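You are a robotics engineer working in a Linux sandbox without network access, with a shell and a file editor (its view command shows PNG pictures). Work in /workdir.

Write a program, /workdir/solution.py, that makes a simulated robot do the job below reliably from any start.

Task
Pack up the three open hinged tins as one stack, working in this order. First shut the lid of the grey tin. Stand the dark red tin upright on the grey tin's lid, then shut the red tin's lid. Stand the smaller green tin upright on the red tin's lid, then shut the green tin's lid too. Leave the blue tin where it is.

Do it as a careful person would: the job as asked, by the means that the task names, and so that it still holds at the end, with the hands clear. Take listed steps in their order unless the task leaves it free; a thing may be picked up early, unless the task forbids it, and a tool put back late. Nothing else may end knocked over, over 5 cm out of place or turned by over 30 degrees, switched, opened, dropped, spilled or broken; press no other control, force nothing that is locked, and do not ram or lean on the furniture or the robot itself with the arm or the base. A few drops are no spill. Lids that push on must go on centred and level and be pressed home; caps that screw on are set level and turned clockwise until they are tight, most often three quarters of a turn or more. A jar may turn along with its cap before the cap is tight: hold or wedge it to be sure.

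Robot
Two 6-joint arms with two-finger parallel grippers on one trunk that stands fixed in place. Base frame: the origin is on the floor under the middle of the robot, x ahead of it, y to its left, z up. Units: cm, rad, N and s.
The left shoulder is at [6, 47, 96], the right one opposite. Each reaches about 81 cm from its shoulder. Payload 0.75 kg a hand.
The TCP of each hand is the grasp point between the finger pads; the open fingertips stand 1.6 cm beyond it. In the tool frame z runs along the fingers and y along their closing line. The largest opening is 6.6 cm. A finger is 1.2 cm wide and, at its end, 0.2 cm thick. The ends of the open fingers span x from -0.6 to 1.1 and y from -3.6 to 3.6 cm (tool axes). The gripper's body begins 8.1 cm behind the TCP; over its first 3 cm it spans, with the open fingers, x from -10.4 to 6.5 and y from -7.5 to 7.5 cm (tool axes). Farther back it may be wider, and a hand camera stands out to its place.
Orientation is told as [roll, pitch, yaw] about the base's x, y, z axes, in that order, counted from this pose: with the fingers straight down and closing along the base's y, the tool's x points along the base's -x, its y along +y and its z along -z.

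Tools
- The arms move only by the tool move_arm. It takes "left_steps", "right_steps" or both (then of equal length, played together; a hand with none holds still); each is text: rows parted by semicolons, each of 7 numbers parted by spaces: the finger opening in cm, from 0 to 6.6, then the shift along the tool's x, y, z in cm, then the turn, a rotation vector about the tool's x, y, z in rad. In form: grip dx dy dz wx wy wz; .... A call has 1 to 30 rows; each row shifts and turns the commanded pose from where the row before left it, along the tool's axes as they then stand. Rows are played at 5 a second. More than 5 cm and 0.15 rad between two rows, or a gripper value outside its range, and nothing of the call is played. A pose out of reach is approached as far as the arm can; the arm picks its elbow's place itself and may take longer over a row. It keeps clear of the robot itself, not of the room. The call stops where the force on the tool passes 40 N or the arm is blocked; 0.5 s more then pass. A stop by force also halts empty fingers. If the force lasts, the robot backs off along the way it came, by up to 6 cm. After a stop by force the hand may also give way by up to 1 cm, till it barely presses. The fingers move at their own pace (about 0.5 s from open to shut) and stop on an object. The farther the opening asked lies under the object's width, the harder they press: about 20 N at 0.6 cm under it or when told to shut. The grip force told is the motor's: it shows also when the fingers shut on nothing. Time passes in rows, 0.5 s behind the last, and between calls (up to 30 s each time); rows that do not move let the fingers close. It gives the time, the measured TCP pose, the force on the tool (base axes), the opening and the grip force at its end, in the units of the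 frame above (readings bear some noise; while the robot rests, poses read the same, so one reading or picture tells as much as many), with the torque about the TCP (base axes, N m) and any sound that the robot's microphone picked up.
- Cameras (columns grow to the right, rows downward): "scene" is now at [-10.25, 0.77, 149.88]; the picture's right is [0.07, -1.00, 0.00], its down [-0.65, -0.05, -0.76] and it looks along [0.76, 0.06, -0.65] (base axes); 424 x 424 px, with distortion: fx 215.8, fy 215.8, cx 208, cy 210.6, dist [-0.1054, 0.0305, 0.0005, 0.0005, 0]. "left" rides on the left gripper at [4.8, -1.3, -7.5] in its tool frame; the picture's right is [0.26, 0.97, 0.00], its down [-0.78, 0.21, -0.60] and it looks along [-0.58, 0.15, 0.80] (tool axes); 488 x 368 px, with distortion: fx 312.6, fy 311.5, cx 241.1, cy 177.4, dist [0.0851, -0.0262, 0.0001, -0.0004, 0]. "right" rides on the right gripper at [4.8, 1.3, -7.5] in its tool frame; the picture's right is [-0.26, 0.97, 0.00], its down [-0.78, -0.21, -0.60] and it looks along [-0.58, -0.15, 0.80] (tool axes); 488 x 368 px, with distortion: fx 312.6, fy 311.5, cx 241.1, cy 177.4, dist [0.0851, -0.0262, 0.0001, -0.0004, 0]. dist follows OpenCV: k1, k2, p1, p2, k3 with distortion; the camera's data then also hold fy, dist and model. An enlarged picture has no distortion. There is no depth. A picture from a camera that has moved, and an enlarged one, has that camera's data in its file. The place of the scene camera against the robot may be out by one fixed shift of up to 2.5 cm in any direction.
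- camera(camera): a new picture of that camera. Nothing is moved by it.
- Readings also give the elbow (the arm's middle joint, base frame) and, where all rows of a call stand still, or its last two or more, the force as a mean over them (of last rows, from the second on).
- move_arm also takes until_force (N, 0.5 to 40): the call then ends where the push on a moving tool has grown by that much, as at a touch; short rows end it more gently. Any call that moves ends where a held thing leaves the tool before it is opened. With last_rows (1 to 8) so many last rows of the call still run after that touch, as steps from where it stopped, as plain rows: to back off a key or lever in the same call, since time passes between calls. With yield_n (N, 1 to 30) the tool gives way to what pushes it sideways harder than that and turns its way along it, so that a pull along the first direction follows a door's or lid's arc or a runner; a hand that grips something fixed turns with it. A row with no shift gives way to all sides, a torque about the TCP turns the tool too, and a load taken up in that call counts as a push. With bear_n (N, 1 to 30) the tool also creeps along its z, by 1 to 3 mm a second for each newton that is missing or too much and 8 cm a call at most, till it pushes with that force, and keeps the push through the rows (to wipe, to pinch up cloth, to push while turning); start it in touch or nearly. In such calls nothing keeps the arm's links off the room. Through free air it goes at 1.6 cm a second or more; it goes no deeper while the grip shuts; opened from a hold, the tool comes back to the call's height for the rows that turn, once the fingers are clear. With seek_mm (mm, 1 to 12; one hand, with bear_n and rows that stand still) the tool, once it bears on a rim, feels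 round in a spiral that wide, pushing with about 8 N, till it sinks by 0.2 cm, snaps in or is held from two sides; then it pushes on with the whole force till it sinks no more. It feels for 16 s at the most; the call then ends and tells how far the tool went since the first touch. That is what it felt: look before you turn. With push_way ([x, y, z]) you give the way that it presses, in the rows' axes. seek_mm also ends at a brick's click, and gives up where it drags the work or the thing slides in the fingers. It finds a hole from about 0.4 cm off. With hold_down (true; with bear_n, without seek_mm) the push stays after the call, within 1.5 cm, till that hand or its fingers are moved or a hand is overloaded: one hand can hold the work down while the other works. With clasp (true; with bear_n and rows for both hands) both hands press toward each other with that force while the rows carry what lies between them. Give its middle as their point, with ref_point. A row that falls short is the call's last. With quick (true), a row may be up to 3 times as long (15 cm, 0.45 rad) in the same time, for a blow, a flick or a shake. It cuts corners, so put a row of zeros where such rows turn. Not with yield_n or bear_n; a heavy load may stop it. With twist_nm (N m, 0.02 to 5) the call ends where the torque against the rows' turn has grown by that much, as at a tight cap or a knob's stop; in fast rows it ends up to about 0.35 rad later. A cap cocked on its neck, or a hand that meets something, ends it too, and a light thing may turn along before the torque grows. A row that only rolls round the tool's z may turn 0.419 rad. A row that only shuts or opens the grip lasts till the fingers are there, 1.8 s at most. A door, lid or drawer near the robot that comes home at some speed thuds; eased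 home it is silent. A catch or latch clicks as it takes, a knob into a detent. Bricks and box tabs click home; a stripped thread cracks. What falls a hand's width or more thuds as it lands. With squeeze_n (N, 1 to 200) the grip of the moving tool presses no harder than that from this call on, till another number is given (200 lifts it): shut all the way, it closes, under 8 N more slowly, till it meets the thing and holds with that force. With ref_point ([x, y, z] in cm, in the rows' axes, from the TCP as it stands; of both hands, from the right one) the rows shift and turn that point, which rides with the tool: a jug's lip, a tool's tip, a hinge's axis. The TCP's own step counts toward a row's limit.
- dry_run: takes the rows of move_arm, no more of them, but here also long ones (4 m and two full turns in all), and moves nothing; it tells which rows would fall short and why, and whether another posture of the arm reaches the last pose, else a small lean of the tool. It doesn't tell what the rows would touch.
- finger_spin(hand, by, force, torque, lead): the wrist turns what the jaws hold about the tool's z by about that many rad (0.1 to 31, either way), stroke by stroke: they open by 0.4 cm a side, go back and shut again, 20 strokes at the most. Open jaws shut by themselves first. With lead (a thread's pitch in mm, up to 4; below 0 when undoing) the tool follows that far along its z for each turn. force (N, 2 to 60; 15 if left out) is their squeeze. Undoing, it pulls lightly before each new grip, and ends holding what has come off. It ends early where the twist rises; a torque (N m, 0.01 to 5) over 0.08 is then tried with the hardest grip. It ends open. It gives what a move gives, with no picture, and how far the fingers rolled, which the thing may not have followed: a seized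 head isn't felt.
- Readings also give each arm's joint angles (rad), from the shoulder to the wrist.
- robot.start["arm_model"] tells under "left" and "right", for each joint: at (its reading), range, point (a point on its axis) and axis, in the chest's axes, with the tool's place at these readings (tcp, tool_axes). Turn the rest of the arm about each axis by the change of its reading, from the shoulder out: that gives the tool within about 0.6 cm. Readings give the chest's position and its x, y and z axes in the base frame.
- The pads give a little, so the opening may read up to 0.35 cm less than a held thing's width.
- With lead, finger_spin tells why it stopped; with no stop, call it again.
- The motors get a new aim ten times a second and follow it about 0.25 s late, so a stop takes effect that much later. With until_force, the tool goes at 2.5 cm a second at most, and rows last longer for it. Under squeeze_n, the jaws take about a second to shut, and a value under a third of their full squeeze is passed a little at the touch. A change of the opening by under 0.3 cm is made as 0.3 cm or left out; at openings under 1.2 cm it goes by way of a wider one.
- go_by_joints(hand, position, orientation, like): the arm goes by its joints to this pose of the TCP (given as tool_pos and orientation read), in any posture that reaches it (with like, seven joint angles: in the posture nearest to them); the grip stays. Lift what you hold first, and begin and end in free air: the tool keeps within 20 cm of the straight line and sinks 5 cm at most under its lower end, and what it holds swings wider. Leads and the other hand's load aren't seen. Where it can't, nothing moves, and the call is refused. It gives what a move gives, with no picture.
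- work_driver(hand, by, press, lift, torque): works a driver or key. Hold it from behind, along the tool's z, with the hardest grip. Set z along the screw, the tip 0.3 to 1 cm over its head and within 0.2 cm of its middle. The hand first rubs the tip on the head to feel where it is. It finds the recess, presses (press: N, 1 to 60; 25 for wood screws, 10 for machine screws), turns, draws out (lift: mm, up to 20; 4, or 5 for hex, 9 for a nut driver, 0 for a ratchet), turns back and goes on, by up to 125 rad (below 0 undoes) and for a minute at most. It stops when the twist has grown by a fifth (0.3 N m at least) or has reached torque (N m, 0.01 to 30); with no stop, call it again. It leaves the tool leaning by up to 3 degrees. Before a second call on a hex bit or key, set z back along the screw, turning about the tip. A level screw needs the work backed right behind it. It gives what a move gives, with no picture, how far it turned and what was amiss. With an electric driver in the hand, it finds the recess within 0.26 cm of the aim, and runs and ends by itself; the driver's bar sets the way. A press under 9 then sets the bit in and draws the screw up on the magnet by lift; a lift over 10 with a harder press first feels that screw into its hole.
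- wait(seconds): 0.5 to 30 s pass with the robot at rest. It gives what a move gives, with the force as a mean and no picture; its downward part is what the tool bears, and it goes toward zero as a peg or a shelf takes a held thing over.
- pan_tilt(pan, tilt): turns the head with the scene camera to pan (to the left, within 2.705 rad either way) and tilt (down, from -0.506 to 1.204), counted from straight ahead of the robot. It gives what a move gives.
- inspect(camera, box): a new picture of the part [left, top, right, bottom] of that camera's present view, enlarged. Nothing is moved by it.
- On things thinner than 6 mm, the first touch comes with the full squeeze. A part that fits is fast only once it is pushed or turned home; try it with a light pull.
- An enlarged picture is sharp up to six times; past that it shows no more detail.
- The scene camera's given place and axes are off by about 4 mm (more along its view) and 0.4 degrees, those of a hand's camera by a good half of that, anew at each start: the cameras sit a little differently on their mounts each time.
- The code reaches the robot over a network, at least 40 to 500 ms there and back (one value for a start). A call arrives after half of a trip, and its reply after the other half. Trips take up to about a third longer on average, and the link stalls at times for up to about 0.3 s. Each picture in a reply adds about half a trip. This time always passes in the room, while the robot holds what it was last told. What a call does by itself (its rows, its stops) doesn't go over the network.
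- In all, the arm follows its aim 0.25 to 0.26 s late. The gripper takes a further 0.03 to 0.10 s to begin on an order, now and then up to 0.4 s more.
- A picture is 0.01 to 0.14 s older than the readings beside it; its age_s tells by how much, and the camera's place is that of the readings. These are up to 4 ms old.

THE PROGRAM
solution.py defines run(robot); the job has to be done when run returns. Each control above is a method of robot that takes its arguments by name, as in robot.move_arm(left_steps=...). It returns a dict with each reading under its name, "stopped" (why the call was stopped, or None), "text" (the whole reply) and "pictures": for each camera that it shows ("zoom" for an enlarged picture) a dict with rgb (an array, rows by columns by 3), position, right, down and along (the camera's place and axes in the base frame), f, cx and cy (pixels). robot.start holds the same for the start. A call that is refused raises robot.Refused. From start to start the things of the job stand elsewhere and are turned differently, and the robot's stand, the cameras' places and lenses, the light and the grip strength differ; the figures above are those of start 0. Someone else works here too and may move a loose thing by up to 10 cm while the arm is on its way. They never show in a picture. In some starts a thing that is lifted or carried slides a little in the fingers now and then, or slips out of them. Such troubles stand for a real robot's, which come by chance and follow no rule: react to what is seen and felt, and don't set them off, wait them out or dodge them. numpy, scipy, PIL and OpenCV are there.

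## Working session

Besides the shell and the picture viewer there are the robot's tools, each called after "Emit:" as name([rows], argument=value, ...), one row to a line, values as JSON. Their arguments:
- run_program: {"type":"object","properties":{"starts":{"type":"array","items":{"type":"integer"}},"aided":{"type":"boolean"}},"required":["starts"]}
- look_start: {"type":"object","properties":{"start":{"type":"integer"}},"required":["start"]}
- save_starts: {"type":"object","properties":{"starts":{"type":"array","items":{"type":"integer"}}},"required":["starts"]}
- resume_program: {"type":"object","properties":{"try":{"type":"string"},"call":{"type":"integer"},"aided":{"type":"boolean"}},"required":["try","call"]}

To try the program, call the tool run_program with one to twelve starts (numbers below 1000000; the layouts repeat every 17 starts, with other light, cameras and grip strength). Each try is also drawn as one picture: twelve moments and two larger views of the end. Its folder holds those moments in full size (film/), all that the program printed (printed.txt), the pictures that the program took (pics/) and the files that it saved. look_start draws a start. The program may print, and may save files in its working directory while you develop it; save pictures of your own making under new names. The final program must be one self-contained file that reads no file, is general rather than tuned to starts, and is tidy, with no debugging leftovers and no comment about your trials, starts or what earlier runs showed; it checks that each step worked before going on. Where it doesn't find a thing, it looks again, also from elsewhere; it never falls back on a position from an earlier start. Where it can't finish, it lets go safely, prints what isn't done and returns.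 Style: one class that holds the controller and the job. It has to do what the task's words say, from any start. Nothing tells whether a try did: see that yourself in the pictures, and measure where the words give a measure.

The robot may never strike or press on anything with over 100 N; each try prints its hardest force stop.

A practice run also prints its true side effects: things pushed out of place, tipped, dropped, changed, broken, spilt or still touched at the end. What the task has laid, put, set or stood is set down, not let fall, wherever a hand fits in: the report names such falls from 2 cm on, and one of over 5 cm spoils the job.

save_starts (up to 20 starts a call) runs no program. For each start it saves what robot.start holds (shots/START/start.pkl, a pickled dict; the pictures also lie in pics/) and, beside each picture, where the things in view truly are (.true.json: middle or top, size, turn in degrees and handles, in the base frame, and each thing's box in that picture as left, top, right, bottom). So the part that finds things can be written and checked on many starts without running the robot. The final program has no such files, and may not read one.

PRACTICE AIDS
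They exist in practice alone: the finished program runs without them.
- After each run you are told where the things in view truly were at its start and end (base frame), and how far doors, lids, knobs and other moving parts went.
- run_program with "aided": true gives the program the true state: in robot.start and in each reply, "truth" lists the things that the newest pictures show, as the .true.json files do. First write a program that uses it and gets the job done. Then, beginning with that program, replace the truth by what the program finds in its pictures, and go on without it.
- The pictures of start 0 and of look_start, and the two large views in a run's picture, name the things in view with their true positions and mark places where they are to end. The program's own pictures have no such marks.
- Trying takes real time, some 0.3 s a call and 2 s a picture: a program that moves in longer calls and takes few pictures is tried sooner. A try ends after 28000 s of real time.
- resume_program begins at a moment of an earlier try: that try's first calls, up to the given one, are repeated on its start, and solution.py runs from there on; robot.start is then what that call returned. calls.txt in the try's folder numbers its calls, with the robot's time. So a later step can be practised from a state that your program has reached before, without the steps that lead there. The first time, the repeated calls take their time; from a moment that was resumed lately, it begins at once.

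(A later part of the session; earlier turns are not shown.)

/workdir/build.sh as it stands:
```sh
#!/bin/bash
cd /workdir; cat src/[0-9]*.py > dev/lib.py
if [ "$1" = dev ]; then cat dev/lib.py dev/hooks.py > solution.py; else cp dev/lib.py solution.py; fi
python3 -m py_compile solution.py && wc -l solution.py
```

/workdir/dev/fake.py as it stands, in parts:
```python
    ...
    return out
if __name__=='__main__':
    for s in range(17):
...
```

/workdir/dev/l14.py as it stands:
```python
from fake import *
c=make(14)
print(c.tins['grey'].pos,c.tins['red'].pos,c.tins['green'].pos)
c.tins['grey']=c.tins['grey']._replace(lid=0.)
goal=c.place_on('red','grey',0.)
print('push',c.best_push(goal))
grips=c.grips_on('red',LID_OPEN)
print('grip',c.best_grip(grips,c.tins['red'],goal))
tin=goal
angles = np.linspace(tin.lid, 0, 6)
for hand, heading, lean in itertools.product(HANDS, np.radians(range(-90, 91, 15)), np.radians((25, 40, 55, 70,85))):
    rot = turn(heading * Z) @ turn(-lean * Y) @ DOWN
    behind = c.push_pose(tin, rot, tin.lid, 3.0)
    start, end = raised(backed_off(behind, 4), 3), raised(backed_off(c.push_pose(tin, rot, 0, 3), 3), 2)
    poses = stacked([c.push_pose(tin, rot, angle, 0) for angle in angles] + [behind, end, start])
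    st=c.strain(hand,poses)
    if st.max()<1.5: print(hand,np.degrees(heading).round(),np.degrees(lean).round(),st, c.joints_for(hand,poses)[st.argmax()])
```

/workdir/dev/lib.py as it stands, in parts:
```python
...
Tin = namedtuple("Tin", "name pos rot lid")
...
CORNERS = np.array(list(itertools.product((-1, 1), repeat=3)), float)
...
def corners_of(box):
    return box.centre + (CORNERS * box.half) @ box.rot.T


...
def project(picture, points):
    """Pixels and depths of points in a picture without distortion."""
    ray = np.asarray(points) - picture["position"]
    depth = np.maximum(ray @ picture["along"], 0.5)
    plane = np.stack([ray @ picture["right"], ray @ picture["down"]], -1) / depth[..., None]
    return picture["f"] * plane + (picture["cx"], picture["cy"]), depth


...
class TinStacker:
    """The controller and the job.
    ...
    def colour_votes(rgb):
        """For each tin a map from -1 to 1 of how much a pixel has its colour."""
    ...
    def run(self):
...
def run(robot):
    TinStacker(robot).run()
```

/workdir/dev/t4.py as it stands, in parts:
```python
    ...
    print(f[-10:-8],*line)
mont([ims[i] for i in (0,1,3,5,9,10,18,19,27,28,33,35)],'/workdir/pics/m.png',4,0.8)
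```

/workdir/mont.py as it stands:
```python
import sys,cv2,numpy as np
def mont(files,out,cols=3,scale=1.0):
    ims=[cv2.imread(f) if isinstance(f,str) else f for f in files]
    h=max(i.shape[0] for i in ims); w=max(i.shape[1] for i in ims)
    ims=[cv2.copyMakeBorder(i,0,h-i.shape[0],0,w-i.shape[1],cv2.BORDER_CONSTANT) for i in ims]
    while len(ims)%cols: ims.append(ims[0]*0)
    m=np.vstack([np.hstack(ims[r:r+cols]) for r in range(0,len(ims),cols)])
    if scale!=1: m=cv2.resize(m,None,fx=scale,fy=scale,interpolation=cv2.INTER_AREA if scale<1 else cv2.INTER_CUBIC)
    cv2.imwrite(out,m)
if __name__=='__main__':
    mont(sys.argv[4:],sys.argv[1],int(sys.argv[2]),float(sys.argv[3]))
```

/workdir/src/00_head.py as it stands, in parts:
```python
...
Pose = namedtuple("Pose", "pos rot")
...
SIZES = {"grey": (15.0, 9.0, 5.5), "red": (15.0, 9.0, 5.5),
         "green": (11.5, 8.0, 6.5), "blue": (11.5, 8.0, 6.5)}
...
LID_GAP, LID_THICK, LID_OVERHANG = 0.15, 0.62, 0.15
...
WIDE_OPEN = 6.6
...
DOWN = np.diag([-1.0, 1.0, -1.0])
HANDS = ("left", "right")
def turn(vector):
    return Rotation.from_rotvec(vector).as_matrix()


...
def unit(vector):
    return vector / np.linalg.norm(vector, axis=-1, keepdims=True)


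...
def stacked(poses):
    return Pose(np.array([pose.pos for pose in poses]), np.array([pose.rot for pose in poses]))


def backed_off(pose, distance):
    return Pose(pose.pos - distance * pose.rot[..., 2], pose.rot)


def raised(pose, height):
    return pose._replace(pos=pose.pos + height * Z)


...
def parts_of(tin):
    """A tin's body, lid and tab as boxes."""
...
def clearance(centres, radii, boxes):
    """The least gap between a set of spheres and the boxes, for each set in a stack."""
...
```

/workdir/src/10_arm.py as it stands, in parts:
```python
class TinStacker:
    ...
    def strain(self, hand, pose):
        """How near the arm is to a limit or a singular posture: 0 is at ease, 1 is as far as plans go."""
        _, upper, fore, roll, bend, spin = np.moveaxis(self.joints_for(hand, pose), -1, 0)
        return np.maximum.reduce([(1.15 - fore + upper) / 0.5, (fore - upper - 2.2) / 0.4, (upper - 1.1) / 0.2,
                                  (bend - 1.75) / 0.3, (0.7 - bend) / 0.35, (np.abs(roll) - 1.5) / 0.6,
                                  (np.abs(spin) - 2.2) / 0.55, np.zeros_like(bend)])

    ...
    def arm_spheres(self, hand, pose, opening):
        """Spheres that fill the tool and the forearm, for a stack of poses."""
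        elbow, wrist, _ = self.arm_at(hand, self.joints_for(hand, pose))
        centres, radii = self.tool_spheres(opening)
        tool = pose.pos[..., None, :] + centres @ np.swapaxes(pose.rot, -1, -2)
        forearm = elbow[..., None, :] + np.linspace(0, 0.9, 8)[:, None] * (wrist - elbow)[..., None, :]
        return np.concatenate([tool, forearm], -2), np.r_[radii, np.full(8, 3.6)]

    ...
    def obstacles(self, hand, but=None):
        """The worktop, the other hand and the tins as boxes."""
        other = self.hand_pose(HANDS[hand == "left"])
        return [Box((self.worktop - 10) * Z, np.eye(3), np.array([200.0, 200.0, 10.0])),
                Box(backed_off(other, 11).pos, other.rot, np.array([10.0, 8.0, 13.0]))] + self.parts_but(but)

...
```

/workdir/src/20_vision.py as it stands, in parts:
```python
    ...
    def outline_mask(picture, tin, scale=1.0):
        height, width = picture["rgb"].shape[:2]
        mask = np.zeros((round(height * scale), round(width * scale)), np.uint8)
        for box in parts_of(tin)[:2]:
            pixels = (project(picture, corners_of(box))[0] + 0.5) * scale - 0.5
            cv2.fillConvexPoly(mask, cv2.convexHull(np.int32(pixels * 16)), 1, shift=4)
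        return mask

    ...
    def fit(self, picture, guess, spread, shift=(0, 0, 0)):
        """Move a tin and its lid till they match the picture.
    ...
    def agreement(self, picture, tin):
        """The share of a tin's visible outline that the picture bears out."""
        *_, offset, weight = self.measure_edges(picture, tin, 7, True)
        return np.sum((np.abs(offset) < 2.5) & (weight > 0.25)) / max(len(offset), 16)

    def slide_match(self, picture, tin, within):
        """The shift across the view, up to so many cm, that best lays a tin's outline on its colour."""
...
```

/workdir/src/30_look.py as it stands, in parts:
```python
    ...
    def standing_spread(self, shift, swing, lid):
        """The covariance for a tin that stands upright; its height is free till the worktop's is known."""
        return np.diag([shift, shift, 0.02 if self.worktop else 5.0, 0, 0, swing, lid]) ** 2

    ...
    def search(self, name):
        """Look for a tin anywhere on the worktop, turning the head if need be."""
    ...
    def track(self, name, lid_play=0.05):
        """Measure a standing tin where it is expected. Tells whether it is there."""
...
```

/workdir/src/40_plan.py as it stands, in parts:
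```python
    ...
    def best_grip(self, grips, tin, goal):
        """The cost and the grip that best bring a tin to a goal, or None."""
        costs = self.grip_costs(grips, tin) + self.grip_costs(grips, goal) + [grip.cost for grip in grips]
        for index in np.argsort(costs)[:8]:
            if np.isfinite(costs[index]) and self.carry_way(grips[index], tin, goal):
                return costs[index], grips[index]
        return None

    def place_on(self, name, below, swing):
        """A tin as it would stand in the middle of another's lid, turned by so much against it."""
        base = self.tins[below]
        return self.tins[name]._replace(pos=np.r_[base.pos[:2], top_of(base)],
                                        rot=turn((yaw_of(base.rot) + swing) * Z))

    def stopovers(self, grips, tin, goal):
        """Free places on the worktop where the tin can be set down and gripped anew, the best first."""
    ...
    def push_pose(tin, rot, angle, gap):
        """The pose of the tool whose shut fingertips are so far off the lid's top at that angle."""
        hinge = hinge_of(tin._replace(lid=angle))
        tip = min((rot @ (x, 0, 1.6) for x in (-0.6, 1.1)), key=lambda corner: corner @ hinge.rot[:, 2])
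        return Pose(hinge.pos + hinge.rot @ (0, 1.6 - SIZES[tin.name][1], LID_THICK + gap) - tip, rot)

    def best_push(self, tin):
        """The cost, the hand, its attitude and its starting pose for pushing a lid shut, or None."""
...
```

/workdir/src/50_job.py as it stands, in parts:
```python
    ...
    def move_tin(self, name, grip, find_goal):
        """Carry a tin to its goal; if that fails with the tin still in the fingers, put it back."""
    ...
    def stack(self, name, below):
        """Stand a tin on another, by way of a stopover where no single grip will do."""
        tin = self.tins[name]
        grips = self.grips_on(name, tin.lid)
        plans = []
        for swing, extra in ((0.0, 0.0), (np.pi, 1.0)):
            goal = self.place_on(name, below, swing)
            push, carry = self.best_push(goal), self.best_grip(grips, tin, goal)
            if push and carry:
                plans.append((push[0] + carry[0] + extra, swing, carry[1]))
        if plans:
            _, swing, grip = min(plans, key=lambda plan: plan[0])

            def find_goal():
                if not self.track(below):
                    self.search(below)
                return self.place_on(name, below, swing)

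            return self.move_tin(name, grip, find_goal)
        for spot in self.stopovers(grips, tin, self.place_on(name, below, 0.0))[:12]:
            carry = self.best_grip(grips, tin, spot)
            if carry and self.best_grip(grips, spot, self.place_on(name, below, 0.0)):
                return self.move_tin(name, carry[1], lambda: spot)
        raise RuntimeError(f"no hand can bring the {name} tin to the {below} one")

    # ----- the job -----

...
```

```bash
cd /workdir && python3 -c "
import pickle,numpy as np
s=pickle.load(open('shots/0/start.pkl','rb'))
m=s['arm_model']['left']
for k,v in m.items(): print(k,np.round(v,2).tolist())
"
```

```text
at [0.0, -0.34, 0.0, 1.59, -0.0, 1.9, 0.0]
range [[-3.05, 3.05], [-1.82, 1.22], [0.0, 0.0], [0.03, 3.11], [-3.05, 3.05], [-1.83, 2.2], [-3.05, 3.05]]
point [[6.0, 47.0, -4.81], [6.0, 47.0, 0.0], [6.0, 47.0, 0.0], [1.65, 47.01, 30.27], [20.6, 46.97, 36.65], [30.08, 46.95, 39.83], [30.04, 46.97, 29.36]]
axis [[0.0, 0.0, -1.0], [0.0, 1.0, 0.0], [0.0, 0.0, 0.0], [0.0, 1.0, 0.0], [-0.95, 0.0, -0.32], [0.0, 1.0, 0.0], [0.0, -0.0, 1.0]]Traceback (most recent call last):
  File "<string>", line 5, in <module>
    for k,v in m.items(): print(k,np.round(v,2).tolist())
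                                  ~~~~~~~~^^^^^
    return _wrapfunc(a, 'round', decimals=decimals, out=out)
    return _wrapit(obj, method, *args, **kwds)
    result = getattr(arr, method)(*args, **kwds)
numpy._core._exceptions._UFuncOutputCastingError: Cannot cast ufunc 'multiply' output from dtype('float64') to dtype('bool') with casting rule 'same_kind'
```

```bash
cd /workdir/dev && cat >> l14.py <<'E'
print()
for hand, heading, lean in itertools.product(HANDS, np.radians(range(-90, 91, 15)), np.radians((25, 40, 55, 70,85))):
    rot = turn(heading * Z) @ turn(-lean * Y) @ DOWN
    behind = c.push_pose(tin, rot, tin.lid, 3.0)
    start, end = raised(backed_off(behind, 4), 3), raised(backed_off(c.push_pose(tin, rot, 0, 3), 3), 2)
    poses = stacked([c.push_pose(tin, rot, angle, 0) for angle in angles] + [behind, end, start])
    st=c.strain(hand,poses)
    if st.max()>1: continue
    self=c
    centres, radii = self.arm_spheres(hand, poses, 0.0)
    gaps = [clearance(centres, radii, self.obstacles(hand, tin.name)).min(),
            clearance(centres[6], radii, parts_of(tin)) + 0.5,
            clearance(*self.arm_spheres(hand, start, WIDE_OPEN), self.obstacles(hand)) - 1]
    gaps += [clearance(spheres[12:], radii[12:], parts_of(tin._replace(lid=angle))) for spheres, angle in zip(centres, angles)]
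    print(hand,np.degrees(heading).round(),np.degrees(lean).round(),round(st.max(),2),np.array(gaps))
E
python3 l14.py | tail -22
```

```text
right 60.0 70.0 [1.21 1.04 0.82 0.76 0.76 0.82 1.4  0.6  1.2 ] [ 0.84  0.36  1.86  1.25  0.21 -1.31]
right 75.0 70.0 [0.2  0.05 0.38 0.56 0.65 0.6  0.37 0.64 0.13] [ 0.56  0.81  1.64  1.14  0.78 -1.3 ]
right 75.0 85.0 [0.68 0.44 0.35 0.33 0.36 0.44 0.86 0.27 0.66] [ 0.7   0.46  2.01  2.01  0.68 -2.18]
right 90.0 85.0 [0.27 0.23 0.52 0.78 0.94 0.96 0.37 0.95 0.26] [ 0.48  1.05  1.72  1.55  1.09 -1.69]

left -90.0 85.0 0.93 [ 2.56  0.21 -1.    1.19  1.16  1.04  1.1   1.24  1.19]
left -75.0 70.0 0.63 [4.82 1.53 2.81 2.19 2.24 1.68 1.55 1.1  0.71]
left -75.0 85.0 0.86 [2.12 2.26 0.2  2.28 1.29 1.02 0.43 0.41 0.46]
left -60.0 55.0 0.99 [6.75 2.89 8.28 3.14 3.43 3.52 3.46 2.78 1.01]
left -45.0 55.0 0.8 [6.75 3.37 8.32 4.14 4.42 4.81 4.68 3.17 0.97]
left -30.0 55.0 0.92 [6.75 3.59 8.75 5.29 5.68 6.2  5.98 3.82 1.1 ]
left -15.0 70.0 0.53 [4.92 3.74 8.62 6.97 7.48 7.37 5.08 2.41 0.96]
left -15.0 85.0 0.56 [2.27 3.64 7.75 7.16 7.73 5.81 3.09 1.11 0.57]
left 0.0 85.0 0.76 [2.73 3.76 8.92 8.41 8.53 6.45 3.73 1.81 1.29]
right 0.0 85.0 0.8 [2.73 3.76 8.92 8.41 8.53 6.45 3.73 1.81 1.29]
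right 15.0 70.0 0.56 [ 4.92  3.74 10.85  6.97  7.48  7.37  5.08  2.41  0.96]
right 15.0 85.0 0.55 [ 2.27  3.64 10.18  7.16  7.73  5.81  3.09  1.11  0.57]
right 30.0 55.0 0.95 [ 6.32  3.59 12.46  5.29  5.68  6.2   5.98  3.82  1.1 ]
right 45.0 55.0 0.83 [ 3.88  3.37 13.5   4.14  4.42  4.81  4.68  3.17  0.97]
right 75.0 70.0 0.65 [0.08 1.53 8.91 2.19 2.24 1.68 1.55 1.1  0.71]
right 75.0 85.0 0.86 [-2.04  2.26  6.1   2.28  1.29  1.02  0.43  0.41  0.46]
right 90.0 85.0 0.96 [-3.    0.21  3.7   1.19  1.16  1.04  1.1   1.24  1.19]
```

```bash
cd /workdir && python3 - <<'E'
import re
p='src/40_plan.py'; s=open(p).read()
s=s.replace('''        return Pose(hinge.pos + hinge.rot @ (0, 1.6 - SIZES[tin.name][1], LID_THICK + gap) - tip, rot)
''','''        lever = SIZES[tin.name][1] - np.interp(angle, (0.0, 1.0), (3.8, 1.6))
        return Pose(hinge.pos + hinge.rot @ (0, -lever, LID_THICK + gap) - tip, rot)
''')
open(p,'w').write(s)
p='src/50_job.py'; s=open(p).read()
old=s[s.index('        plans = []\n        for swing, extra'):s.index('    # ----- the job -----')]
new='''        plans, goals = [], []
        for swing, extra in ((0.0, 0.0), (np.pi, 1.0)):
            goal = self.place_on(name, below, swing)
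            push = self.best_push(goal)
            carry = push and self.best_grip(grips, tin, goal)
            goals += [goal] if push else []
            plans += [(push[0] + carry[0] + extra, swing, carry[1])] if carry else []
        if plans:
            _, swing, grip = min(plans, key=lambda plan: plan[0])

            def find_goal():
                if not self.track(below):
                    self.search(below)
                return self.place_on(name, below, swing)

            return self.move_tin(name, grip, find_goal)
        for goal in goals:
            for spot in self.stopovers(grips, tin, goal)[:12]:
                carry = self.best_grip(grips, tin, spot)
                if carry and self.best_grip(grips, spot, goal):
                    return self.move_tin(name, carry[1], lambda: spot)
        raise RuntimeError(f"no hand can bring the {name} tin to the {below} one")

'''
s=s.replace(old,new); open(p,'w').write(s)
E
./build.sh dev; cd dev; python3 fake.py
```

```text
1113 solution.py
0 l55/0.3 [red l lid x0 tilt27 camdn s0.0/0.0 ->(41,10,90)] l55/0.3 [green r wall x0 tilt10 camup s0.0/0.3 ->(34,-10,90)] [green l lid x0 tilt43 camdn s0.2/0.0 ->(41,10,90)] l55/0.4 2s
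1 l55/0.3 [red l lid x0 tilt43 camup s0.0/0.0 ->(53,12,90)] l70/0.4 [green r lid x0 tilt52 camdn s0.0/0.0 ->(46,-10,90)] [green l lid x0 tilt62 camdn s0.4/0.0 ->(53,12,90)] l70/0.4 2s
2 l55/0.3 [red l lid x0 tilt27 camdn s0.0/0.0 ->(34,5,90)] l55/0.4 [green r wall x1 tilt50 camdn s0.0/0.7 ->(34,5,90)] l55/0.4 1s
3 l55/0.3 [red l lid x0 tilt35 camup s0.0/0.0 ->(48,10,90)] l55/0.4 [green r wall x0 tilt30 camdn s0.0/0.1 ->(42,-10,90)] [green l lid x0 tilt52 camup s0.3/0.0 ->(48,10,90)] l70/0.4 2s
4 l55/0.4 [red l lid x0 tilt43 camup s0.0/0.0 ->(46,5,90)] l55/0.4 [green r lid x0 tilt27 camdn s0.0/0.0 ->(46,-18,120)] [green r lid x0 tilt71 camup s0.0/0.3 ->(46,5,90)] l70/0.4 2s
5 l55/0.3 [red l lid x0 tilt35 camdn s0.0/0.0 ->(38,5,90)] l55/0.4 [green r wall x0 tilt10 camdn s0.0/0.0 ->(38,-18,30)] [green r lid x0 tilt62 camdn s0.0/0.1 ->(38,5,90)] l70/0.4 2s
6 l55/0.3 [red l lid x0 tilt35 camup s0.0/0.0 ->(49,10,90)] l55/0.4 [green r lid x0 tilt27 camdn s0.0/0.0 ->(38,-6,120)] [green l lid x0 tilt52 camdn s0.2/0.0 ->(49,10,90)] l70/0.4 2s
7 l55/0.3 [red l lid x0 tilt35 camup s0.0/0.0 ->(53,17,90)] l55/0.3 [green r lid x0 tilt27 camup s0.0/0.0 ->(38,-2,150)] [green l lid x0 tilt62 camdn s0.2/0.0 ->(53,17,90)] l55/0.4 2s
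8 l55/0.3 [red l lid x0 tilt35 camup s0.0/0.0 ->(53,15,90)] l55/0.3 [green r wall x0 tilt40 camdn s0.0/0.5 ->(46,-6,90)] [green l lid x0 tilt52 camup s0.2/0.1 ->(53,15,90)] l70/0.4 2s
9 r55/0.3 [red r lid x-1 tilt62 camdn s0.3/0.0 ->(53,-10,90)] r55/0.4 [green r lid x0 tilt71 camdn s0.8/0.0 ->(53,-10,90)] r70/0.5 1s
10 l55/0.3 [red l lid x0 tilt27 camdn s0.0/0.0 ->(35,5,90)] l55/0.4 [green r lid x0 tilt43 camdn s0.4/0.6 ->(35,5,90)] l55/0.4 1s
11 l70/0.4 [red l lid x0 tilt43 camup s0.0/0.1 ->(50,5,90)] l70/0.4 [green r wall x0 tilt10 camdn s0.0/0.0 ->(34,-14,90)] [green l lid x0 tilt52 camdn s0.5/0.4 ->(50,5,90)] l70/0.4 2s
12 l55/0.3 [red l lid x0 tilt43 camup s0.0/0.0 ->(53,12,90)] l70/0.4 [green l lid x0 tilt52 camup s0.3/0.2 ->(53,12,90)] l70/0.4 1s
13 l55/0.3 [red l lid x0 tilt35 camup s0.0/0.0 ->(53,16,90)] l55/0.3 [green l lid x0 tilt52 camup s0.3/0.1 ->(53,16,90)] l70/0.4 1s
14 r70/0.4 [red l lid x1 tilt62 camup s0.0/0.2 ->(53,0,90)] l70/0.6 [green r lid x0 tilt43 camdn s0.1/0.0 ->(58,-22,90)] [green r lid x0 tilt71 camup s0.0/0.5 ->(53,0,90)] r70/0.9 1s
15 l55/0.4 [red l lid x0 tilt43 camup s0.0/0.0 ->(47,5,90)] l55/0.4 [green r lid x0 tilt71 camup s0.0/0.3 ->(47,5,90)] l70/0.4 1s
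16 l55/0.4 [red l lid x0 tilt43 camup s0.0/0.1 ->(53,10,90)] l55/0.4 [green r lid x0 tilt35 camdn s0.0/0.0 ->(38,-6,60)] [green l lid x0 tilt62 camdn s0.0/0.1 ->(53,10,90)] l70/0.5 2s
```

Emit:
run_program(starts=[0,2], aided=true)

```text
start 0: the program ran to its end; ended at 218 s after 159 calls; force stops 0; side effects: none; picture: runs/006_start0/film.png
truly, at the start (base frame, cm): pocket change tin lid middle [34.6, 10.0, 101.4], turned to 108.0 degrees (shut 0.0, open 108.0); mending tin middle [38.9, 28.0, 94.2], turned 90.0 degrees; mending tin lid middle [32.6, 28.0, 101.4], turned to 108.0 degrees (shut 0.0, open 108.0); plant label tin middle [36.0, -15.5, 94.7], turned -87.0 degrees; plant label tin lid middle [41.6, -15.2, 101.9], turned to 108.0 degrees (shut 0.0, open 108.0); thread spool middle [40.2, 27.4, 93.6], turned 83.0 degrees; thread spool middle [40.2, 23.1, 93.6], turned 97.0 degrees; plant label middle [37.7, -15.3, 92.0], turned -87.0 degrees; pocket change tin middle [40.9, 10.0, 94.2], turned 90.0 degrees
truly, at the end (base frame, cm): pocket change tin lid middle [34.6, 10.0, 101.4], turned to 108.0 degrees (shut 0.0, open 108.0); mending tin middle [38.9, 28.0, 94.2], turned 90.0 degrees; mending tin lid middle [32.6, 28.0, 101.4], turned to 108.0 degrees (shut 0.0, open 108.0); plant label tin middle [36.0, -15.5, 94.7], turned -87.0 degrees; plant label tin lid middle [41.6, -15.2, 101.9], turned to 108.0 degrees (shut 0.0, open 108.0); pocket change tin middle [40.9, 10.0, 94.2], turned 90.0 degrees; thread spool middle [40.2, 23.1, 93.6], turned 97.0 degrees; thread spool middle [40.2, 27.4, 93.6], turned 83.0 degrees; plant label middle [37.7, -15.3, 92.0], turned -87.0 degrees; flower bulb tin lid middle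 [63.1, 10.0, 98.4], turned to -0.0 degrees (shut 0.0, open 108.0); flower bulb tin middle [62.9, 10.0, 94.7], turned 90.0 degrees; tulip bulb middle [63.7, 9.8, 93.2], turned -11.0 degrees; tulip bulb middle [64.5, 13.3, 93.3], turned 75.0 degrees
truly, parts that move: pocket change tin lid turns from 0 (shut) to 108 (open) degrees: 108 at the start, 108 to 108 on the way, 108 at the end; mending tin lid turns from 0 (shut) to 108 (open) degrees: 108 at the start, 108 to 108 on the way, 108 at the end; plant label tin lid turns from 0 (shut) to 108 (open) degrees: 108 at the start, 108 to 108 on the way, 108 at the end; flower bulb tin lid turns from 0 (shut) to 108 (open) degrees: -0 at the start, -0 to -0 on the way, -0 at the end
the blue tin cannot be found
Setback: the grey tin has moved
Setback: the grey tin has moved
Setback: the grey tin has moved
Setback: the grey tin has moved
Setback: the grey tin has moved
Setback: the grey tin has moved
Setback: the grey tin has moved
Setback: the grey tin has moved
Setback: the grey tin has moved
Setback: the grey tin has moved
Setback: the grey tin has moved
Setback: the grey tin has moved
Setback: the grey tin has moved
Setback: the grey tin has moved
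Setback: the grey tin has moved
Setback: the grey tin has moved
Setback: the grey tin has moved
Setback: the grey tin has moved
Setback: the grey tin has moved
Not done: shut the grey tin; stand the red tin on the grey one; shut the red tin; stand the green tin on the red one; shut the green tin

start 2: the program ran to its end; ended at 193 s after 167 calls; force stops 0; side effects: none; picture: runs/006_start2/film.png
truly, at the start (base frame, cm): pocket change tin lid middle [27.5, 5.0, 101.4], turned to 108.0 degrees (shut 0.0, open 108.0); mending tin middle [31.8, 23.0, 94.2], turned 90.0 degrees; mending tin lid middle [25.5, 23.0, 101.4], turned to 108.0 degrees (shut 0.0, open 108.0); plant label tin middle [39.6, -15.3, 94.7], turned -14.0 degrees; plant label tin lid middle [40.9, -9.8, 101.9], turned to 108.0 degrees (shut 0.0, open 108.0); thread spool middle [33.1, 18.1, 93.6], turned 97.0 degrees; thread spool middle [33.1, 22.4, 93.6], turned 83.0 degrees; pocket change tin middle [33.8, 5.0, 94.2], turned 90.0 degrees; brass token middle [35.7, 8.2, 92.0], turned 86.0 degrees; brass token middle [35.6, 4.1, 92.0], turned 93.0 degrees; brass token middle [35.4, 0.4, 92.0], turned 90.0 degrees; flower bulb tin lid middle [56.0, 5.0, 98.4], turned to -0.0 degrees (shut 0.0, open 108.0); plant label middle [38.9, -17.5, 92.0], turned -14.0 degrees; plant label middle [39.4, -15.6, 92.0], turned -13.0 degrees; flower bulb tin middle [55.8, 5.0, 94.7], turned 90.0 degrees; plant label middle [39.9, -13.6, 92.0], turned -14.0 degrees
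truly, at the end (base frame, cm): pocket change tin lid middle [27.5, 5.0, 101.4], turned to 108.0 degrees (shut 0.0, open 108.0); mending tin middle [31.8, 23.0, 94.2], turned 90.0 degrees; mending tin lid middle [25.5, 23.0, 101.4], turned to 108.0 degrees (shut 0.0, open 108.0); plant label tin middle [39.6, -15.3, 94.7], turned -14.0 degrees; plant label tin lid middle [40.9, -9.8, 101.9], turned to 108.0 degrees (shut 0.0, open 108.0); pocket change tin middle [33.8, 5.0, 94.2], turned 90.0 degrees; brass token middle [35.6, 4.1, 92.0], turned 93.0 degrees; brass token middle [35.4, 0.4, 92.0], turned 90.0 degrees; brass token middle [35.7, 8.2, 92.0], turned 86.0 degrees; thread spool middle [33.1, 18.1, 93.6], turned 97.0 degrees; thread spool middle [33.1, 22.4, 93.6], turned 83.0 degrees; plant label middle [39.9, -13.6, 92.0], turned -14.0 degrees; plant label middle [39.4, -15.6, 92.0], turned -13.0 degrees; plant label middle [38.9, -17.5, 92.0], turned -14.0 degrees; flower bulb tin lid middle [56.0, 5.0, 98.4], turned to -0.0 degrees (shut 0.0, open 108.0); flower bulb tin middle [55.8, 5.0, 94.7], turned 90.0 degrees
truly, parts that move: pocket change tin lid turns from 0 (shut) to 108 (open) degrees: 108 at the start, 108 to 108 on the way, 108 at the end; mending tin lid turns from 0 (shut) to 108 (open) degrees: 108 at the start, 108 to 108 on the way, 108 at the end; plant label tin lid turns from 0 (shut) to 108 (open) degrees: 108 at the start, 108 to 108 on the way, 108 at the end; flower bulb tin lid turns from 0 (shut) to 108 (open) degrees: -0 at the start, -0 to -0 on the way, -0 at the end
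Setback: the grey tin has moved
Setback: the grey tin has moved
Setback: the grey tin has moved
Setback: the grey tin has moved
Setback: the grey tin has moved
Setback: the grey tin has moved
Setback: the grey tin has moved
Setback: the grey tin has moved
Setback: the grey tin has moved
Setback: the grey tin has moved
Setback: the grey tin has moved
Setback: the grey tin has moved
Setback: the grey tin has moved
Setback: the grey tin has moved
Setback: the grey tin has moved
Setback: the grey tin has moved
Setback: the grey tin has moved
Setback: the grey tin has moved
Setback: the grey tin has moved
Not done: shut the grey tin; stand the red tin on the grey one; shut the red tin; stand the green tin on the red one; shut the green tin
```

```bash
cd /workdir && head -20 runs/006_start0/log.txt | cut -c1-220; echo; head -20 runs/006_start2/log.txt | cut -c1-220
cat > dev/show.py <<'E'
"""show.py RUN idx... : draws the logged pictures with fit (green) and hidden mask (blue tint)"""
import sys,pickle; sys.path.insert(0,'/workdir'); sys.path.insert(0,'/workdir/dev')
from lib import *
def load(run): return pickle.load(open(f'/workdir/runs/{run}/rec.pkl','rb'))
def pic(r):
    p=dict(r['pic']); p['rgb']=cv2.imdecode(r['png'],1); p['hidden']=np.float32(cv2.imdecode(r['hid'],0))
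    p['smooth']=cv2.GaussianBlur(p['rgb'].astype(np.float32),(0,0),0.7); p['votes']=TinStacker.colour_votes(p['rgb']); return p
def wire(im,p,tin,col):
    for b in parts_of(tin)[:2]:
        px=project(p,corners_of(b))[0]
        for i in range(8):
            for j in range(i):
                if np.abs(CORNERS[i]-CORNERS[j]).sum()==2: cv2.line(im,tuple(np.int32(px[i]*16).tolist()),tuple(np.int32(px[j]*16).tolist()),col,1,cv2.LINE_AA,4)
def render(r,label='',hid=True):
    p=pic(r); im=p['rgb'].copy()
    if hid:
        cs=cv2.findContours(np.uint8(p['hidden']),cv2.RETR_LIST,cv2.CHAIN_APPROX_NONE)[0]; cv2.drawContours(im,cs,-1,(60,120,255),1)
    if 'fit' in r: wire(im,p,Tin(*r['fit']),(0,255,0))
    cv2.putText(im,label,(4,18),0,0.6,(255,255,0),2); return im
def sheet(ims,out,cols=3,w=440):
    ims=[cv2.resize(i,(w,int(w*i.shape[0]/i.shape[1])),interpolation=cv2.INTER_AREA) for i in ims]
    h=max(i.shape[0] for i in ims); rows=-(-len(ims)//cols); S=np.zeros((rows*h,min(cols,len(ims))*w,3),np.uint8)
    for k,i in enumerate(ims): S[k//cols*h:k//cols*h+i.shape[0],k%cols*w:k%cols*w+w]=i
    cv2.imwrite('/workdir/pics/'+out,S[...,::-1])
if __name__=='__main__':
    ims=[]
    for a in sys.argv[1:]:
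        if 'start' in a: rec=load(a); run=a
        else: r=rec[int(a)]; ims.append(render(r,f"{run[4:]} #{a} {r.get('tag','')}"))
    sheet(ims,'s.png')
E
```

```text
   1.2  search#2  red [39.99 29.82 92.67] yaw 90.2 tilt 0.0 lid 108.0 ag 0.83  TRUE [38.9, 28.0] foot 91.45 yaw 90.0 tilt 0 lid 108.0 
   1.2  search#4  green [ 41.39 -14.48  91.54] yaw -87.6 tilt 0.0 lid 84.8 ag 0.62  TRUE [36.0, -15.5] foot 91.45 yaw -87.0 tilt 0 lid 108.0 
   1.2  search#8  grey [42.14 11.66 92.54] yaw 89.9 tilt 0.0 lid 107.7 ag 0.78  TRUE [40.9, 10.0] foot 91.45 yaw 90.0 tilt 0 lid 108.0 
  17.8 !! search RuntimeError('the blue tin cannot be found')
  22.9    mv l [ 25.42  22.61 117.54] err [-0.06  0.26 -0.15] 0.7 F 19 str 0.31
  22.9  locate#20 left True [1.1  1.41 1.87] [ 0.38 -3.87 -0.55]
  26.3    mv l [ 29.11  48.42 119.87] err [ 0.69 -0.33 -0.2 ] 1.2 F 16 str 0.75
  26.3  track#21 True green [ 40.56 -14.24  92.54] yaw -88.0 tilt 0.0 lid 81.6 ag 0.60  TRUE [36.0, -15.5] foot 91.45 yaw -87.0 tilt 0 lid 108.0 
  26.3  track#22 True red [40.08 29.89 92.54] yaw 90.4 tilt 0.0 lid 107.8 ag 0.85  TRUE [38.9, 28.0] foot 91.45 yaw 90.0 tilt 0 lid 108.0 
  26.3  track#23 True grey [42.13 11.67 92.54] yaw 90.2 tilt 0.0 lid 107.7 ag 0.80  lid 108.0 
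  26.3 SHUT grey call 30
  31.6    mv l [ 27.    11.64 109.85] err [-0.27  0.42 -0.26] 1.2 F 15 str 0.00
  31.6  locate#24 left False [1.1  1.41 1.87] [0. 0. 0.]
  31.6  track#25 False grey [42.13 11.67 92.54] yaw 90.2 tilt 0.0 lid 107.7 ag 0.44  TRUE [40.9, 10.0] foot 91.45 yaw 90.0 tilt 0 lid 108.0 
  31.6 !! shut_lid RuntimeError('the grey tin has moved')
  36.5    mv l [ 29.11  48.42 119.87] err [ 0.65 -0.3  -0.76] 1.3 F 10 str 0.73
  36.5  track#26 True green [ 40.56 -14.2   92.53] yaw -88.2 tilt 0.0 lid 81.6 ag 0.62  TRUE [36.0, -15.5] foot 91.45 yaw -87.0 tilt 0 lid 108.0 
  36.5  track#27 True red [40.07 29.89 92.54] yaw 90.4 tilt 0.0 lid 107.8 ag 0.85  TRUE [38.9, 28.0] foot 91.45 yaw 90.0 tilt 0 lid 108.0 
  36.5  track#28 True grey [42.11 11.65 92.54] yaw 90.0 tilt 0.0 lid 107.5 ag 0.82  lid 108.0 
  36.5 SHUT grey call 37

   2.4    mv l [ 27.99  46.99 118.01] err [ 0.38  0.17 -0.23] 1.1 F 16 str 0.77
   3.6  search#2  red [32.32 23.16 91.43] yaw 90.2 tilt 0.0 lid 107.9 ag 0.92  TRUE [31.8, 23.0] foot 91.45 yaw 90.0 tilt 0 lid 108.0 
   3.6  search#4  green [ 39.94 -15.75  91.74] yaw -13.6 tilt 0.0 lid 108.3 ag 1.00  TRUE [39.6, -15.3] foot 91.45 yaw -14.0 tilt 0 lid 108.0 
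   3.6  search#8  grey [34.39  4.83 91.33] yaw 90.0 tilt 0.0 lid 107.7 ag 0.88  lid 108.0 
   3.6  search#10  blue [56.14  4.75 92.1 ] yaw -90.0 tilt 0.0 lid -0.1 ag 0.61  
  12.3    mv l [ 20.16  17.39 116.58] err [-0.32  0.25 -0.1 ] 1.5 F 18 str 0.22
  12.3  locate#11 left True [ 0.76 -0.12  0.64] [-0.59 -3.08 -0.83]
  15.7    mv l [ 28.75  46.87 118.65] err [ 0.49 -0.25 -0.28] 1.4 F 13 str 0.74
  15.7  track#12 True green [ 40.08 -15.79  91.58] yaw -13.6 tilt 0.0 lid 108.4 ag 1.00  TRUE [39.6, -15.3] foot 91.45 yaw -14.0 tilt 0 lid 108.0 
  15.7  track#13 True red [32.22 23.07 91.58] yaw 90.1 tilt 0.0 lid 108.0 ag 0.93  TRUE [31.8, 23.0] foot 91.45 yaw 90.0 tilt 0 lid 108.0 
  15.7  track#14 True grey [34.18  4.77 91.58] yaw 89.9 tilt 0.0 lid 107.7 ag 0.96  lid 108.0 
  15.7  track#15 True blue [56.76  4.77 91.59] yaw -89.7 tilt 0.0 lid -0.2 ag 0.58  
  15.7 SHUT grey call 20
  20.7    mv l [ 19.05   4.79 108.9 ] err [-0.46  0.3  -0.82] 1.3 F 18 str 0.00
  20.7  locate#16 left False [ 0.76 -0.12  0.64] [0. 0. 0.]
  20.7  track#17 False grey [34.18  4.77 91.58] yaw 89.9 tilt 0.0 lid 107.7 ag 0.19  TRUE [33.8, 5.0] foot 91.45 yaw 90.0 tilt 0 lid 108.0 
  20.7 !! shut_lid RuntimeError('the grey tin has moved')
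  25.2    mv l [ 28.75  46.87 118.65] err [ 0.58 -0.26 -0.78] 1.3 F 8 str 0.71
  25.2  track#18 True green [ 40.07 -15.8   91.59] yaw -13.6 tilt 0.0 lid 108.5 ag 1.00  TRUE [39.6, -15.3] foot 91.45 yaw -14.0 tilt 0 lid 108.0 
  25.2  track#19 True red [32.22 23.07 91.58] yaw 90.1 tilt 0.0 lid 108.1 ag 0.93  TRUE [31.8, 23.0] foot 91.45 yaw 90.0 tilt 0 lid 108.0 
```

```bash
cd /workdir && python3 dev/show.py 006_start0 4 24 25 006_start2 16 17 1
```

```text
(no output)
```

View /workdir/pics/s.png

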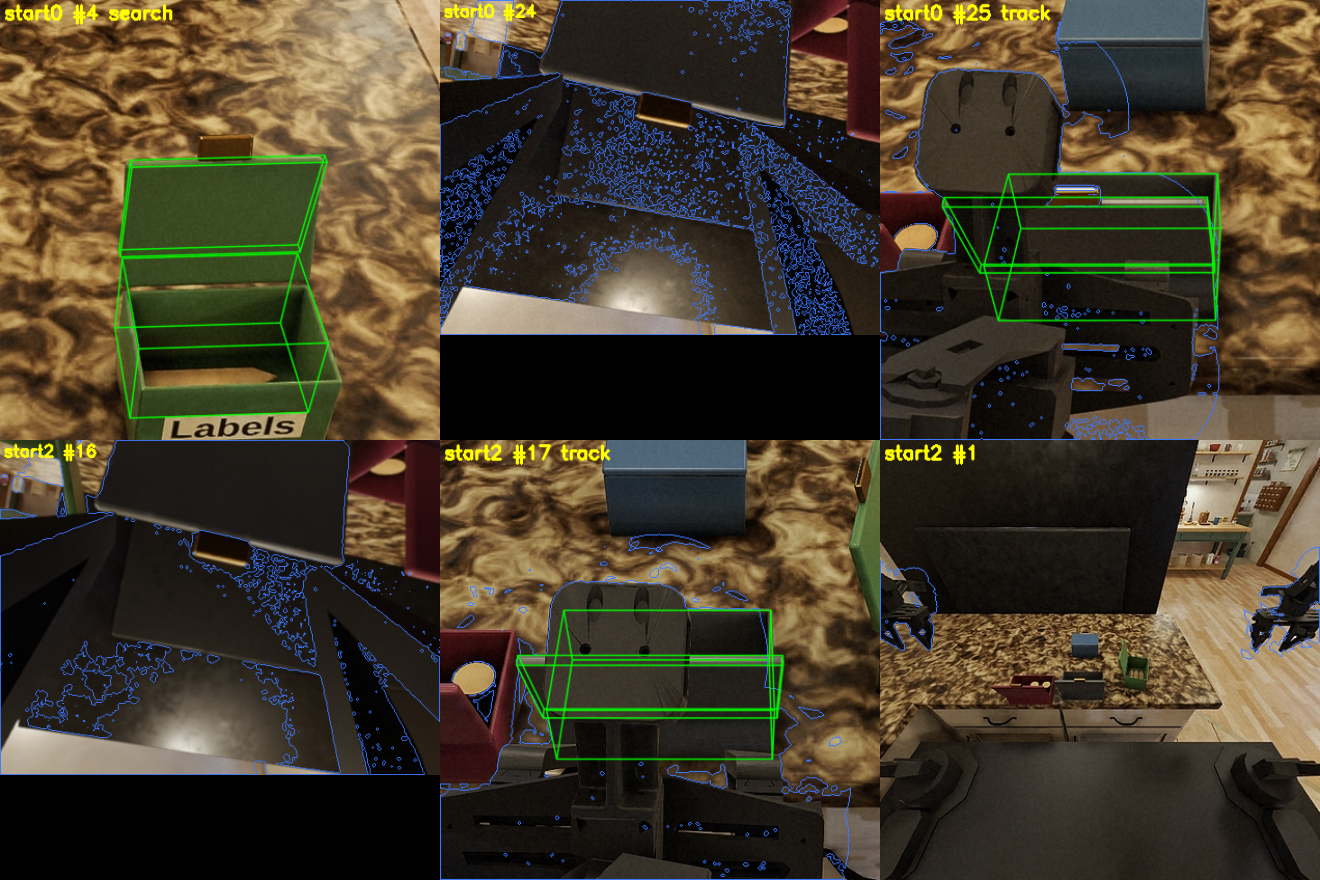

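```bash
cd /workdir && python3 - <<'E'
import json
for s in (0,2):
  for t in json.load(open(f'shots/{s}/pics/000_scene.true.json'))['things']:
    if 'bulb tin' in t['name']: print(t)
E
cd dev; python3 - <<'E'
from show import *
ims=[]
for run,i in (('006_start0',10),('006_start0',9),('006_start2',15)):
    rec=load(run); p=pic(rec[i]); ims.append(render(rec[i],f'{i}')); 
    ims.append(np.uint8(np.dstack([127+127*p['votes'][k] for k in('red','grey','blue')])))
sheet([ims[i] for i in (0,2,4,1,3,5)],'s.png',3,380)
E
```

```text
{'name': 'flower bulb tin lid', 'centre': [56.0, 5.0, 98.4], 'handles': [[60.7, 5.0, 98.4]], 'moves': 'turns', 'axis': [0.0, -1.0, 0.0], 'pivot': [51.8, 5.0, 98.0], 'now': -0.0, 'shut_open': [0.0, 108.0], 'box': [214, 184, 244, 201]}
{'name': 'flower bulb tin', 'centre': [55.8, 5.0, 94.7], 'size': [11.5, 8.0, 6.5], 'yaw': 90.0, 'tilt': 0, 'foot_top_z': [91.4, 97.9], 'box': [214, 197, 242, 212]}
```

View /workdir/pics/s.png

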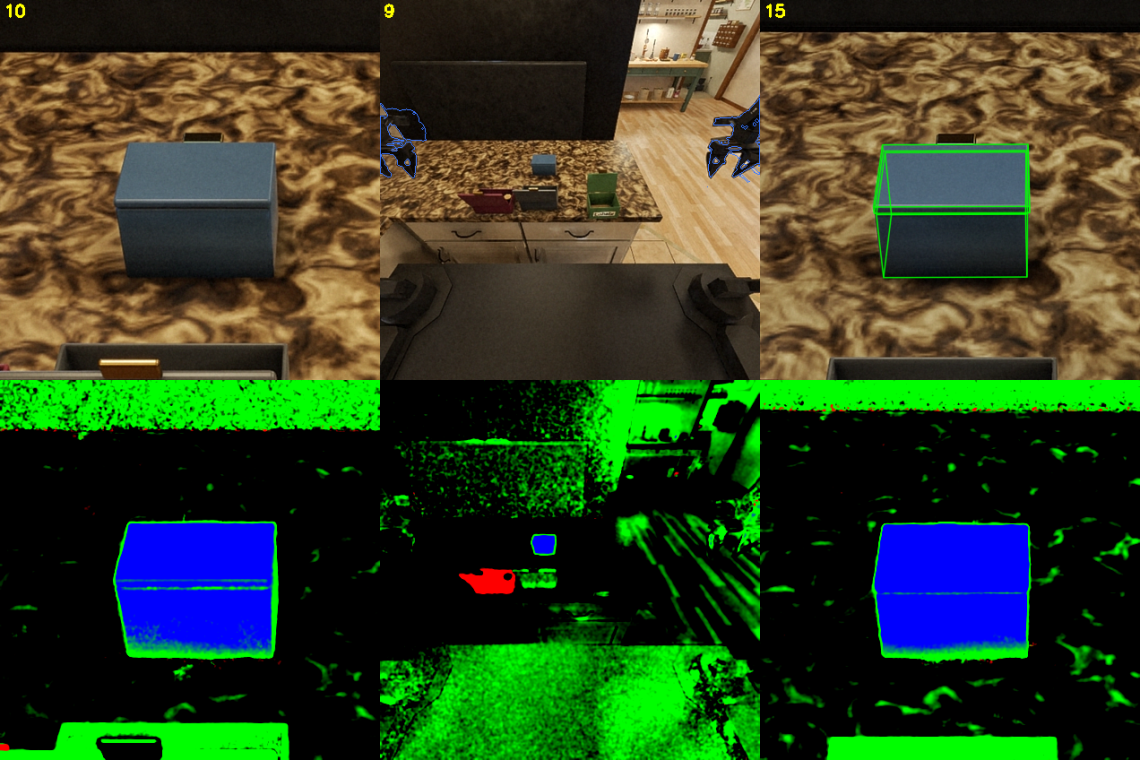

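```bash
cd /workdir/dev; cat vt.py | head -40; python3 - <<'E'
import pickle,glob
f=sorted(glob.glob('/workdir/runs/005_start*/log.pkl')); print(len(f))
L=pickle.load(open(f[0],'rb')); print(type(L),len(L)); 
for r in L: print(type(r), [ (k,v['rgb'].shape) for k,v in r['pictures'].items()] if isinstance(r,dict) else r[0])
E
```

```text
import pickle,glob,sys,time
sys.path.insert(0,'/workdir')
from mont import mont
exec(open('/workdir/src/00_head.py').read()+'class V:\n'+open('/workdir/src/20_vision.py').read())
np.set_printoptions(precision=2,suppress=True,linewidth=200)
NAMES={'red':'mending tin','grey':'pocket change tin','green':'plant label tin','blue':'flower bulb tin'}
def truth(recs):
    T={}
    for r in recs:
        d={t['name']:t for t in r['truth']}
        for n,m in NAMES.items():
            if m+' lid' in d:
                L=d[m+' lid']; ax=-unit(np.array(L['axis'])); R=np.column_stack([ax,np.cross(Z,ax),Z])
                if m in d:
                    R=turn(Z*np.radians(d[m]['yaw'])); p=np.array(d[m]['centre']); p[2]=d[m]['foot_top_z'][0]
                else: p=np.array(L['pivot'])-R@(0,SIZES[n][1]/2,SIZES[n][2]+.1)
                T[n]=Tin(n,p,R,np.radians(L['now']))
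    if 'blue' not in T and 'grey' in T: T['blue']=Tin('blue',T['grey'].pos+(22,0,0),T['grey'].rot,0.)
    return T
v=V()
def prep(rec,hand=False):
    p=dict(list(rec['pictures'].values())[0]); p['votes']=v.colour_votes(p['rgb'])
    p['smooth']=cv2.GaussianBlur(p['rgb'].astype(np.float32),(0,0),0.7)
    p['hidden']=np.zeros(p['rgb'].shape[:2],np.float32)
    if hand: p['hidden']=((p['votes']['grey']>0)&(p['smooth'].max(2)<75)).astype(np.float32)
    return p
def draw(p,tins,k=1,im=None):
    if im is None: im=cv2.resize(p['rgb'][...,::-1],None,fx=k,fy=k,interpolation=cv2.INTER_CUBIC)
    for t in tins:
        for b in parts_of(t):
            u,d=project(p,corners_of(b))
            if d.min()<1: continue
            u=(u+.5)*k-.5
            for i in range(8):
                for j in (1,2,4):
                    if not i&j: cv2.line(im,tuple(np.int32(u[i]*16).tolist()),tuple(np.int32(u[i|j]*16).tolist()),(255,255,0),1,cv2.LINE_AA,4)
    return im
12
<class 'list'> 8
<class 'dict'> [('scene', (424, 424, 3))]
<class 'dict'> [('zoom', (424, 424, 3))]
<class 'dict'> [('zoom', (424, 424, 3))]
<class 'dict'> [('zoom', (424, 424, 3))]
<class 'dict'> [('zoom', (372, 488, 3))]
<class 'dict'> [('zoom', (372, 488, 3))]
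<class 'dict'> [('zoom', (424, 424, 3))]
<class 'dict'> [('zoom', (372, 488, 3))]
```

```bash
cd /workdir/dev; cat > old.py <<'E'
from show import *
import glob
np.set_printoptions(precision=2,suppress=True,linewidth=200)
NAMES={'red':'mending tin','grey':'pocket change tin','green':'plant label tin','blue':'flower bulb tin'}
def truth(lists):
    T={}
    for l in lists:
        d={t['name']:t for t in l or []}
        for n,m in NAMES.items():
            if m+' lid' in d:
                L=d[m+' lid']; ax=-unit(np.array(L['axis'])); R=np.column_stack([ax,np.cross(Z,ax),Z])
                p=np.array(L['pivot'])-R@(0,SIZES[n][1]/2,SIZES[n][2]+.1)
                T[n]=Tin(n,p,R,np.radians(L['now']))
    return T
def prep(rec):
    p=dict(list(rec['pictures'].values())[0]); p['votes']=TinStacker.colour_votes(p['rgb'])
    for key in ("position", "right", "down", "along"): p[key]=np.array(p[key],float)
    p['smooth']=cv2.GaussianBlur(p['rgb'].astype(np.float32),(0,0),0.7); p['hidden']=np.zeros(p['rgb'].shape[:2],np.float32); return p
def blank():
    c=TinStacker.__new__(TinStacker); c.tins={}; c.worktop=None; return c
OLD=[(f.split('/')[-2],pickle.load(open(f,'rb'))) for f in sorted(glob.glob('/workdir/runs/005_start*/log.pkl'))]
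E
python3 - <<'E'
from old import *
ims=[];vs=[]
for run,L in OLD:
    T=truth([r['truth'] for r in L]); p=prep(L[2]); c=blank()
    g=T['grey']; sh=c.slide_match(p,g,4)[1]; t=c.fit(p,g,c.standing_spread(3,.05,.02),sh)
    m=c.outline_mask(p,t); inner=cv2.erode(m,np.ones((9,9)))>0; ring=(cv2.dilate(m,np.ones((61,61)))>0)&(cv2.dilate(m,np.ones((9,9)))==0)&(p['votes']['red']<0)
    soft=cv2.GaussianBlur(p['rgb'].astype(np.float32),(0,0),1.0); r,gg,b=np.moveaxis(np.log(soft+3),2,0); y=(gg-b)+(r-gg)/2
    print(run[4:],'tin',np.percentile(y[inner],[10,50,80,90]),'top',np.percentile(y[ring],[5,20,50]),'lum',np.percentile(soft.mean(2)[inner],[10,50,90]).round(),np.percentile(soft.mean(2)[ring],[10,50,90]).round(),'ag %.2f'%c.agreement(p,t))
    ims.append(p['rgb'][80:340]); vs.append(np.uint8(np.dstack([127+127*p['votes']['grey']]*3))[80:340])
sheet(ims[:6]+vs[:6]+ims[6:]+vs[6:],'s.png',6,240)
E
```

```text
start18 tin [0.25 0.32 0.34 0.35] top [0.53 0.67 0.78] lum [39. 49. 59.] [ 29.  71. 137.] ag 0.92
start19 tin [0.18 0.26 0.31 0.35] top [0.54 0.62 0.72] lum [20. 30. 36.] [ 29.  56. 112.] ag 0.88
start21 tin [0.17 0.26 0.29 0.31] top [0.54 0.62 0.7 ] lum [21. 30. 34.] [ 31.  65. 122.] ag 0.88
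start23 tin [0.19 0.28 0.3  0.32] top [0.54 0.62 0.7 ] lum [31. 40. 47.] [ 38.  73. 140.] ag 1.00
start24 tin [0.26 0.32 0.41 0.45] top [0.52 0.61 0.72] lum [19. 32. 37.] [ 30.  64. 134.] ag 0.51
start25 tin [0.22 0.27 0.28 0.29] top [0.51 0.64 0.76] lum [29. 39. 45.] [ 22.  58. 121.] ag 0.78
start26 tin [0.25 0.35 0.39 0.42] top [0.48 0.6  0.73] lum [20. 31. 36.] [ 20.  61. 119.] ag 0.83
start27 tin [0.17 0.25 0.28 0.31] top [0.5  0.58 0.66] lum [28. 40. 48.] [ 43.  75. 140.] ag 0.88
start28 tin [0.21 0.3  0.33 0.34] top [0.57 0.68 0.81] lum [19. 26. 33.] [ 20.  47. 109.] ag 0.95
start31 tin [0.16 0.23 0.25 0.27] top [0.52 0.6  0.68] lum [33. 41. 47.] [ 22.  56. 105.] ag 1.00
start32 tin [0.16 0.23 0.25 0.27] top [0.48 0.57 0.66] lum [30. 37. 45.] [ 24.  74. 134.] ag 0.91
start33 tin [0.25 0.33 0.36 0.38] top [0.54 0.69 0.8 ] lum [18. 25. 29.] [ 21.  50. 104.] ag 0.94
```

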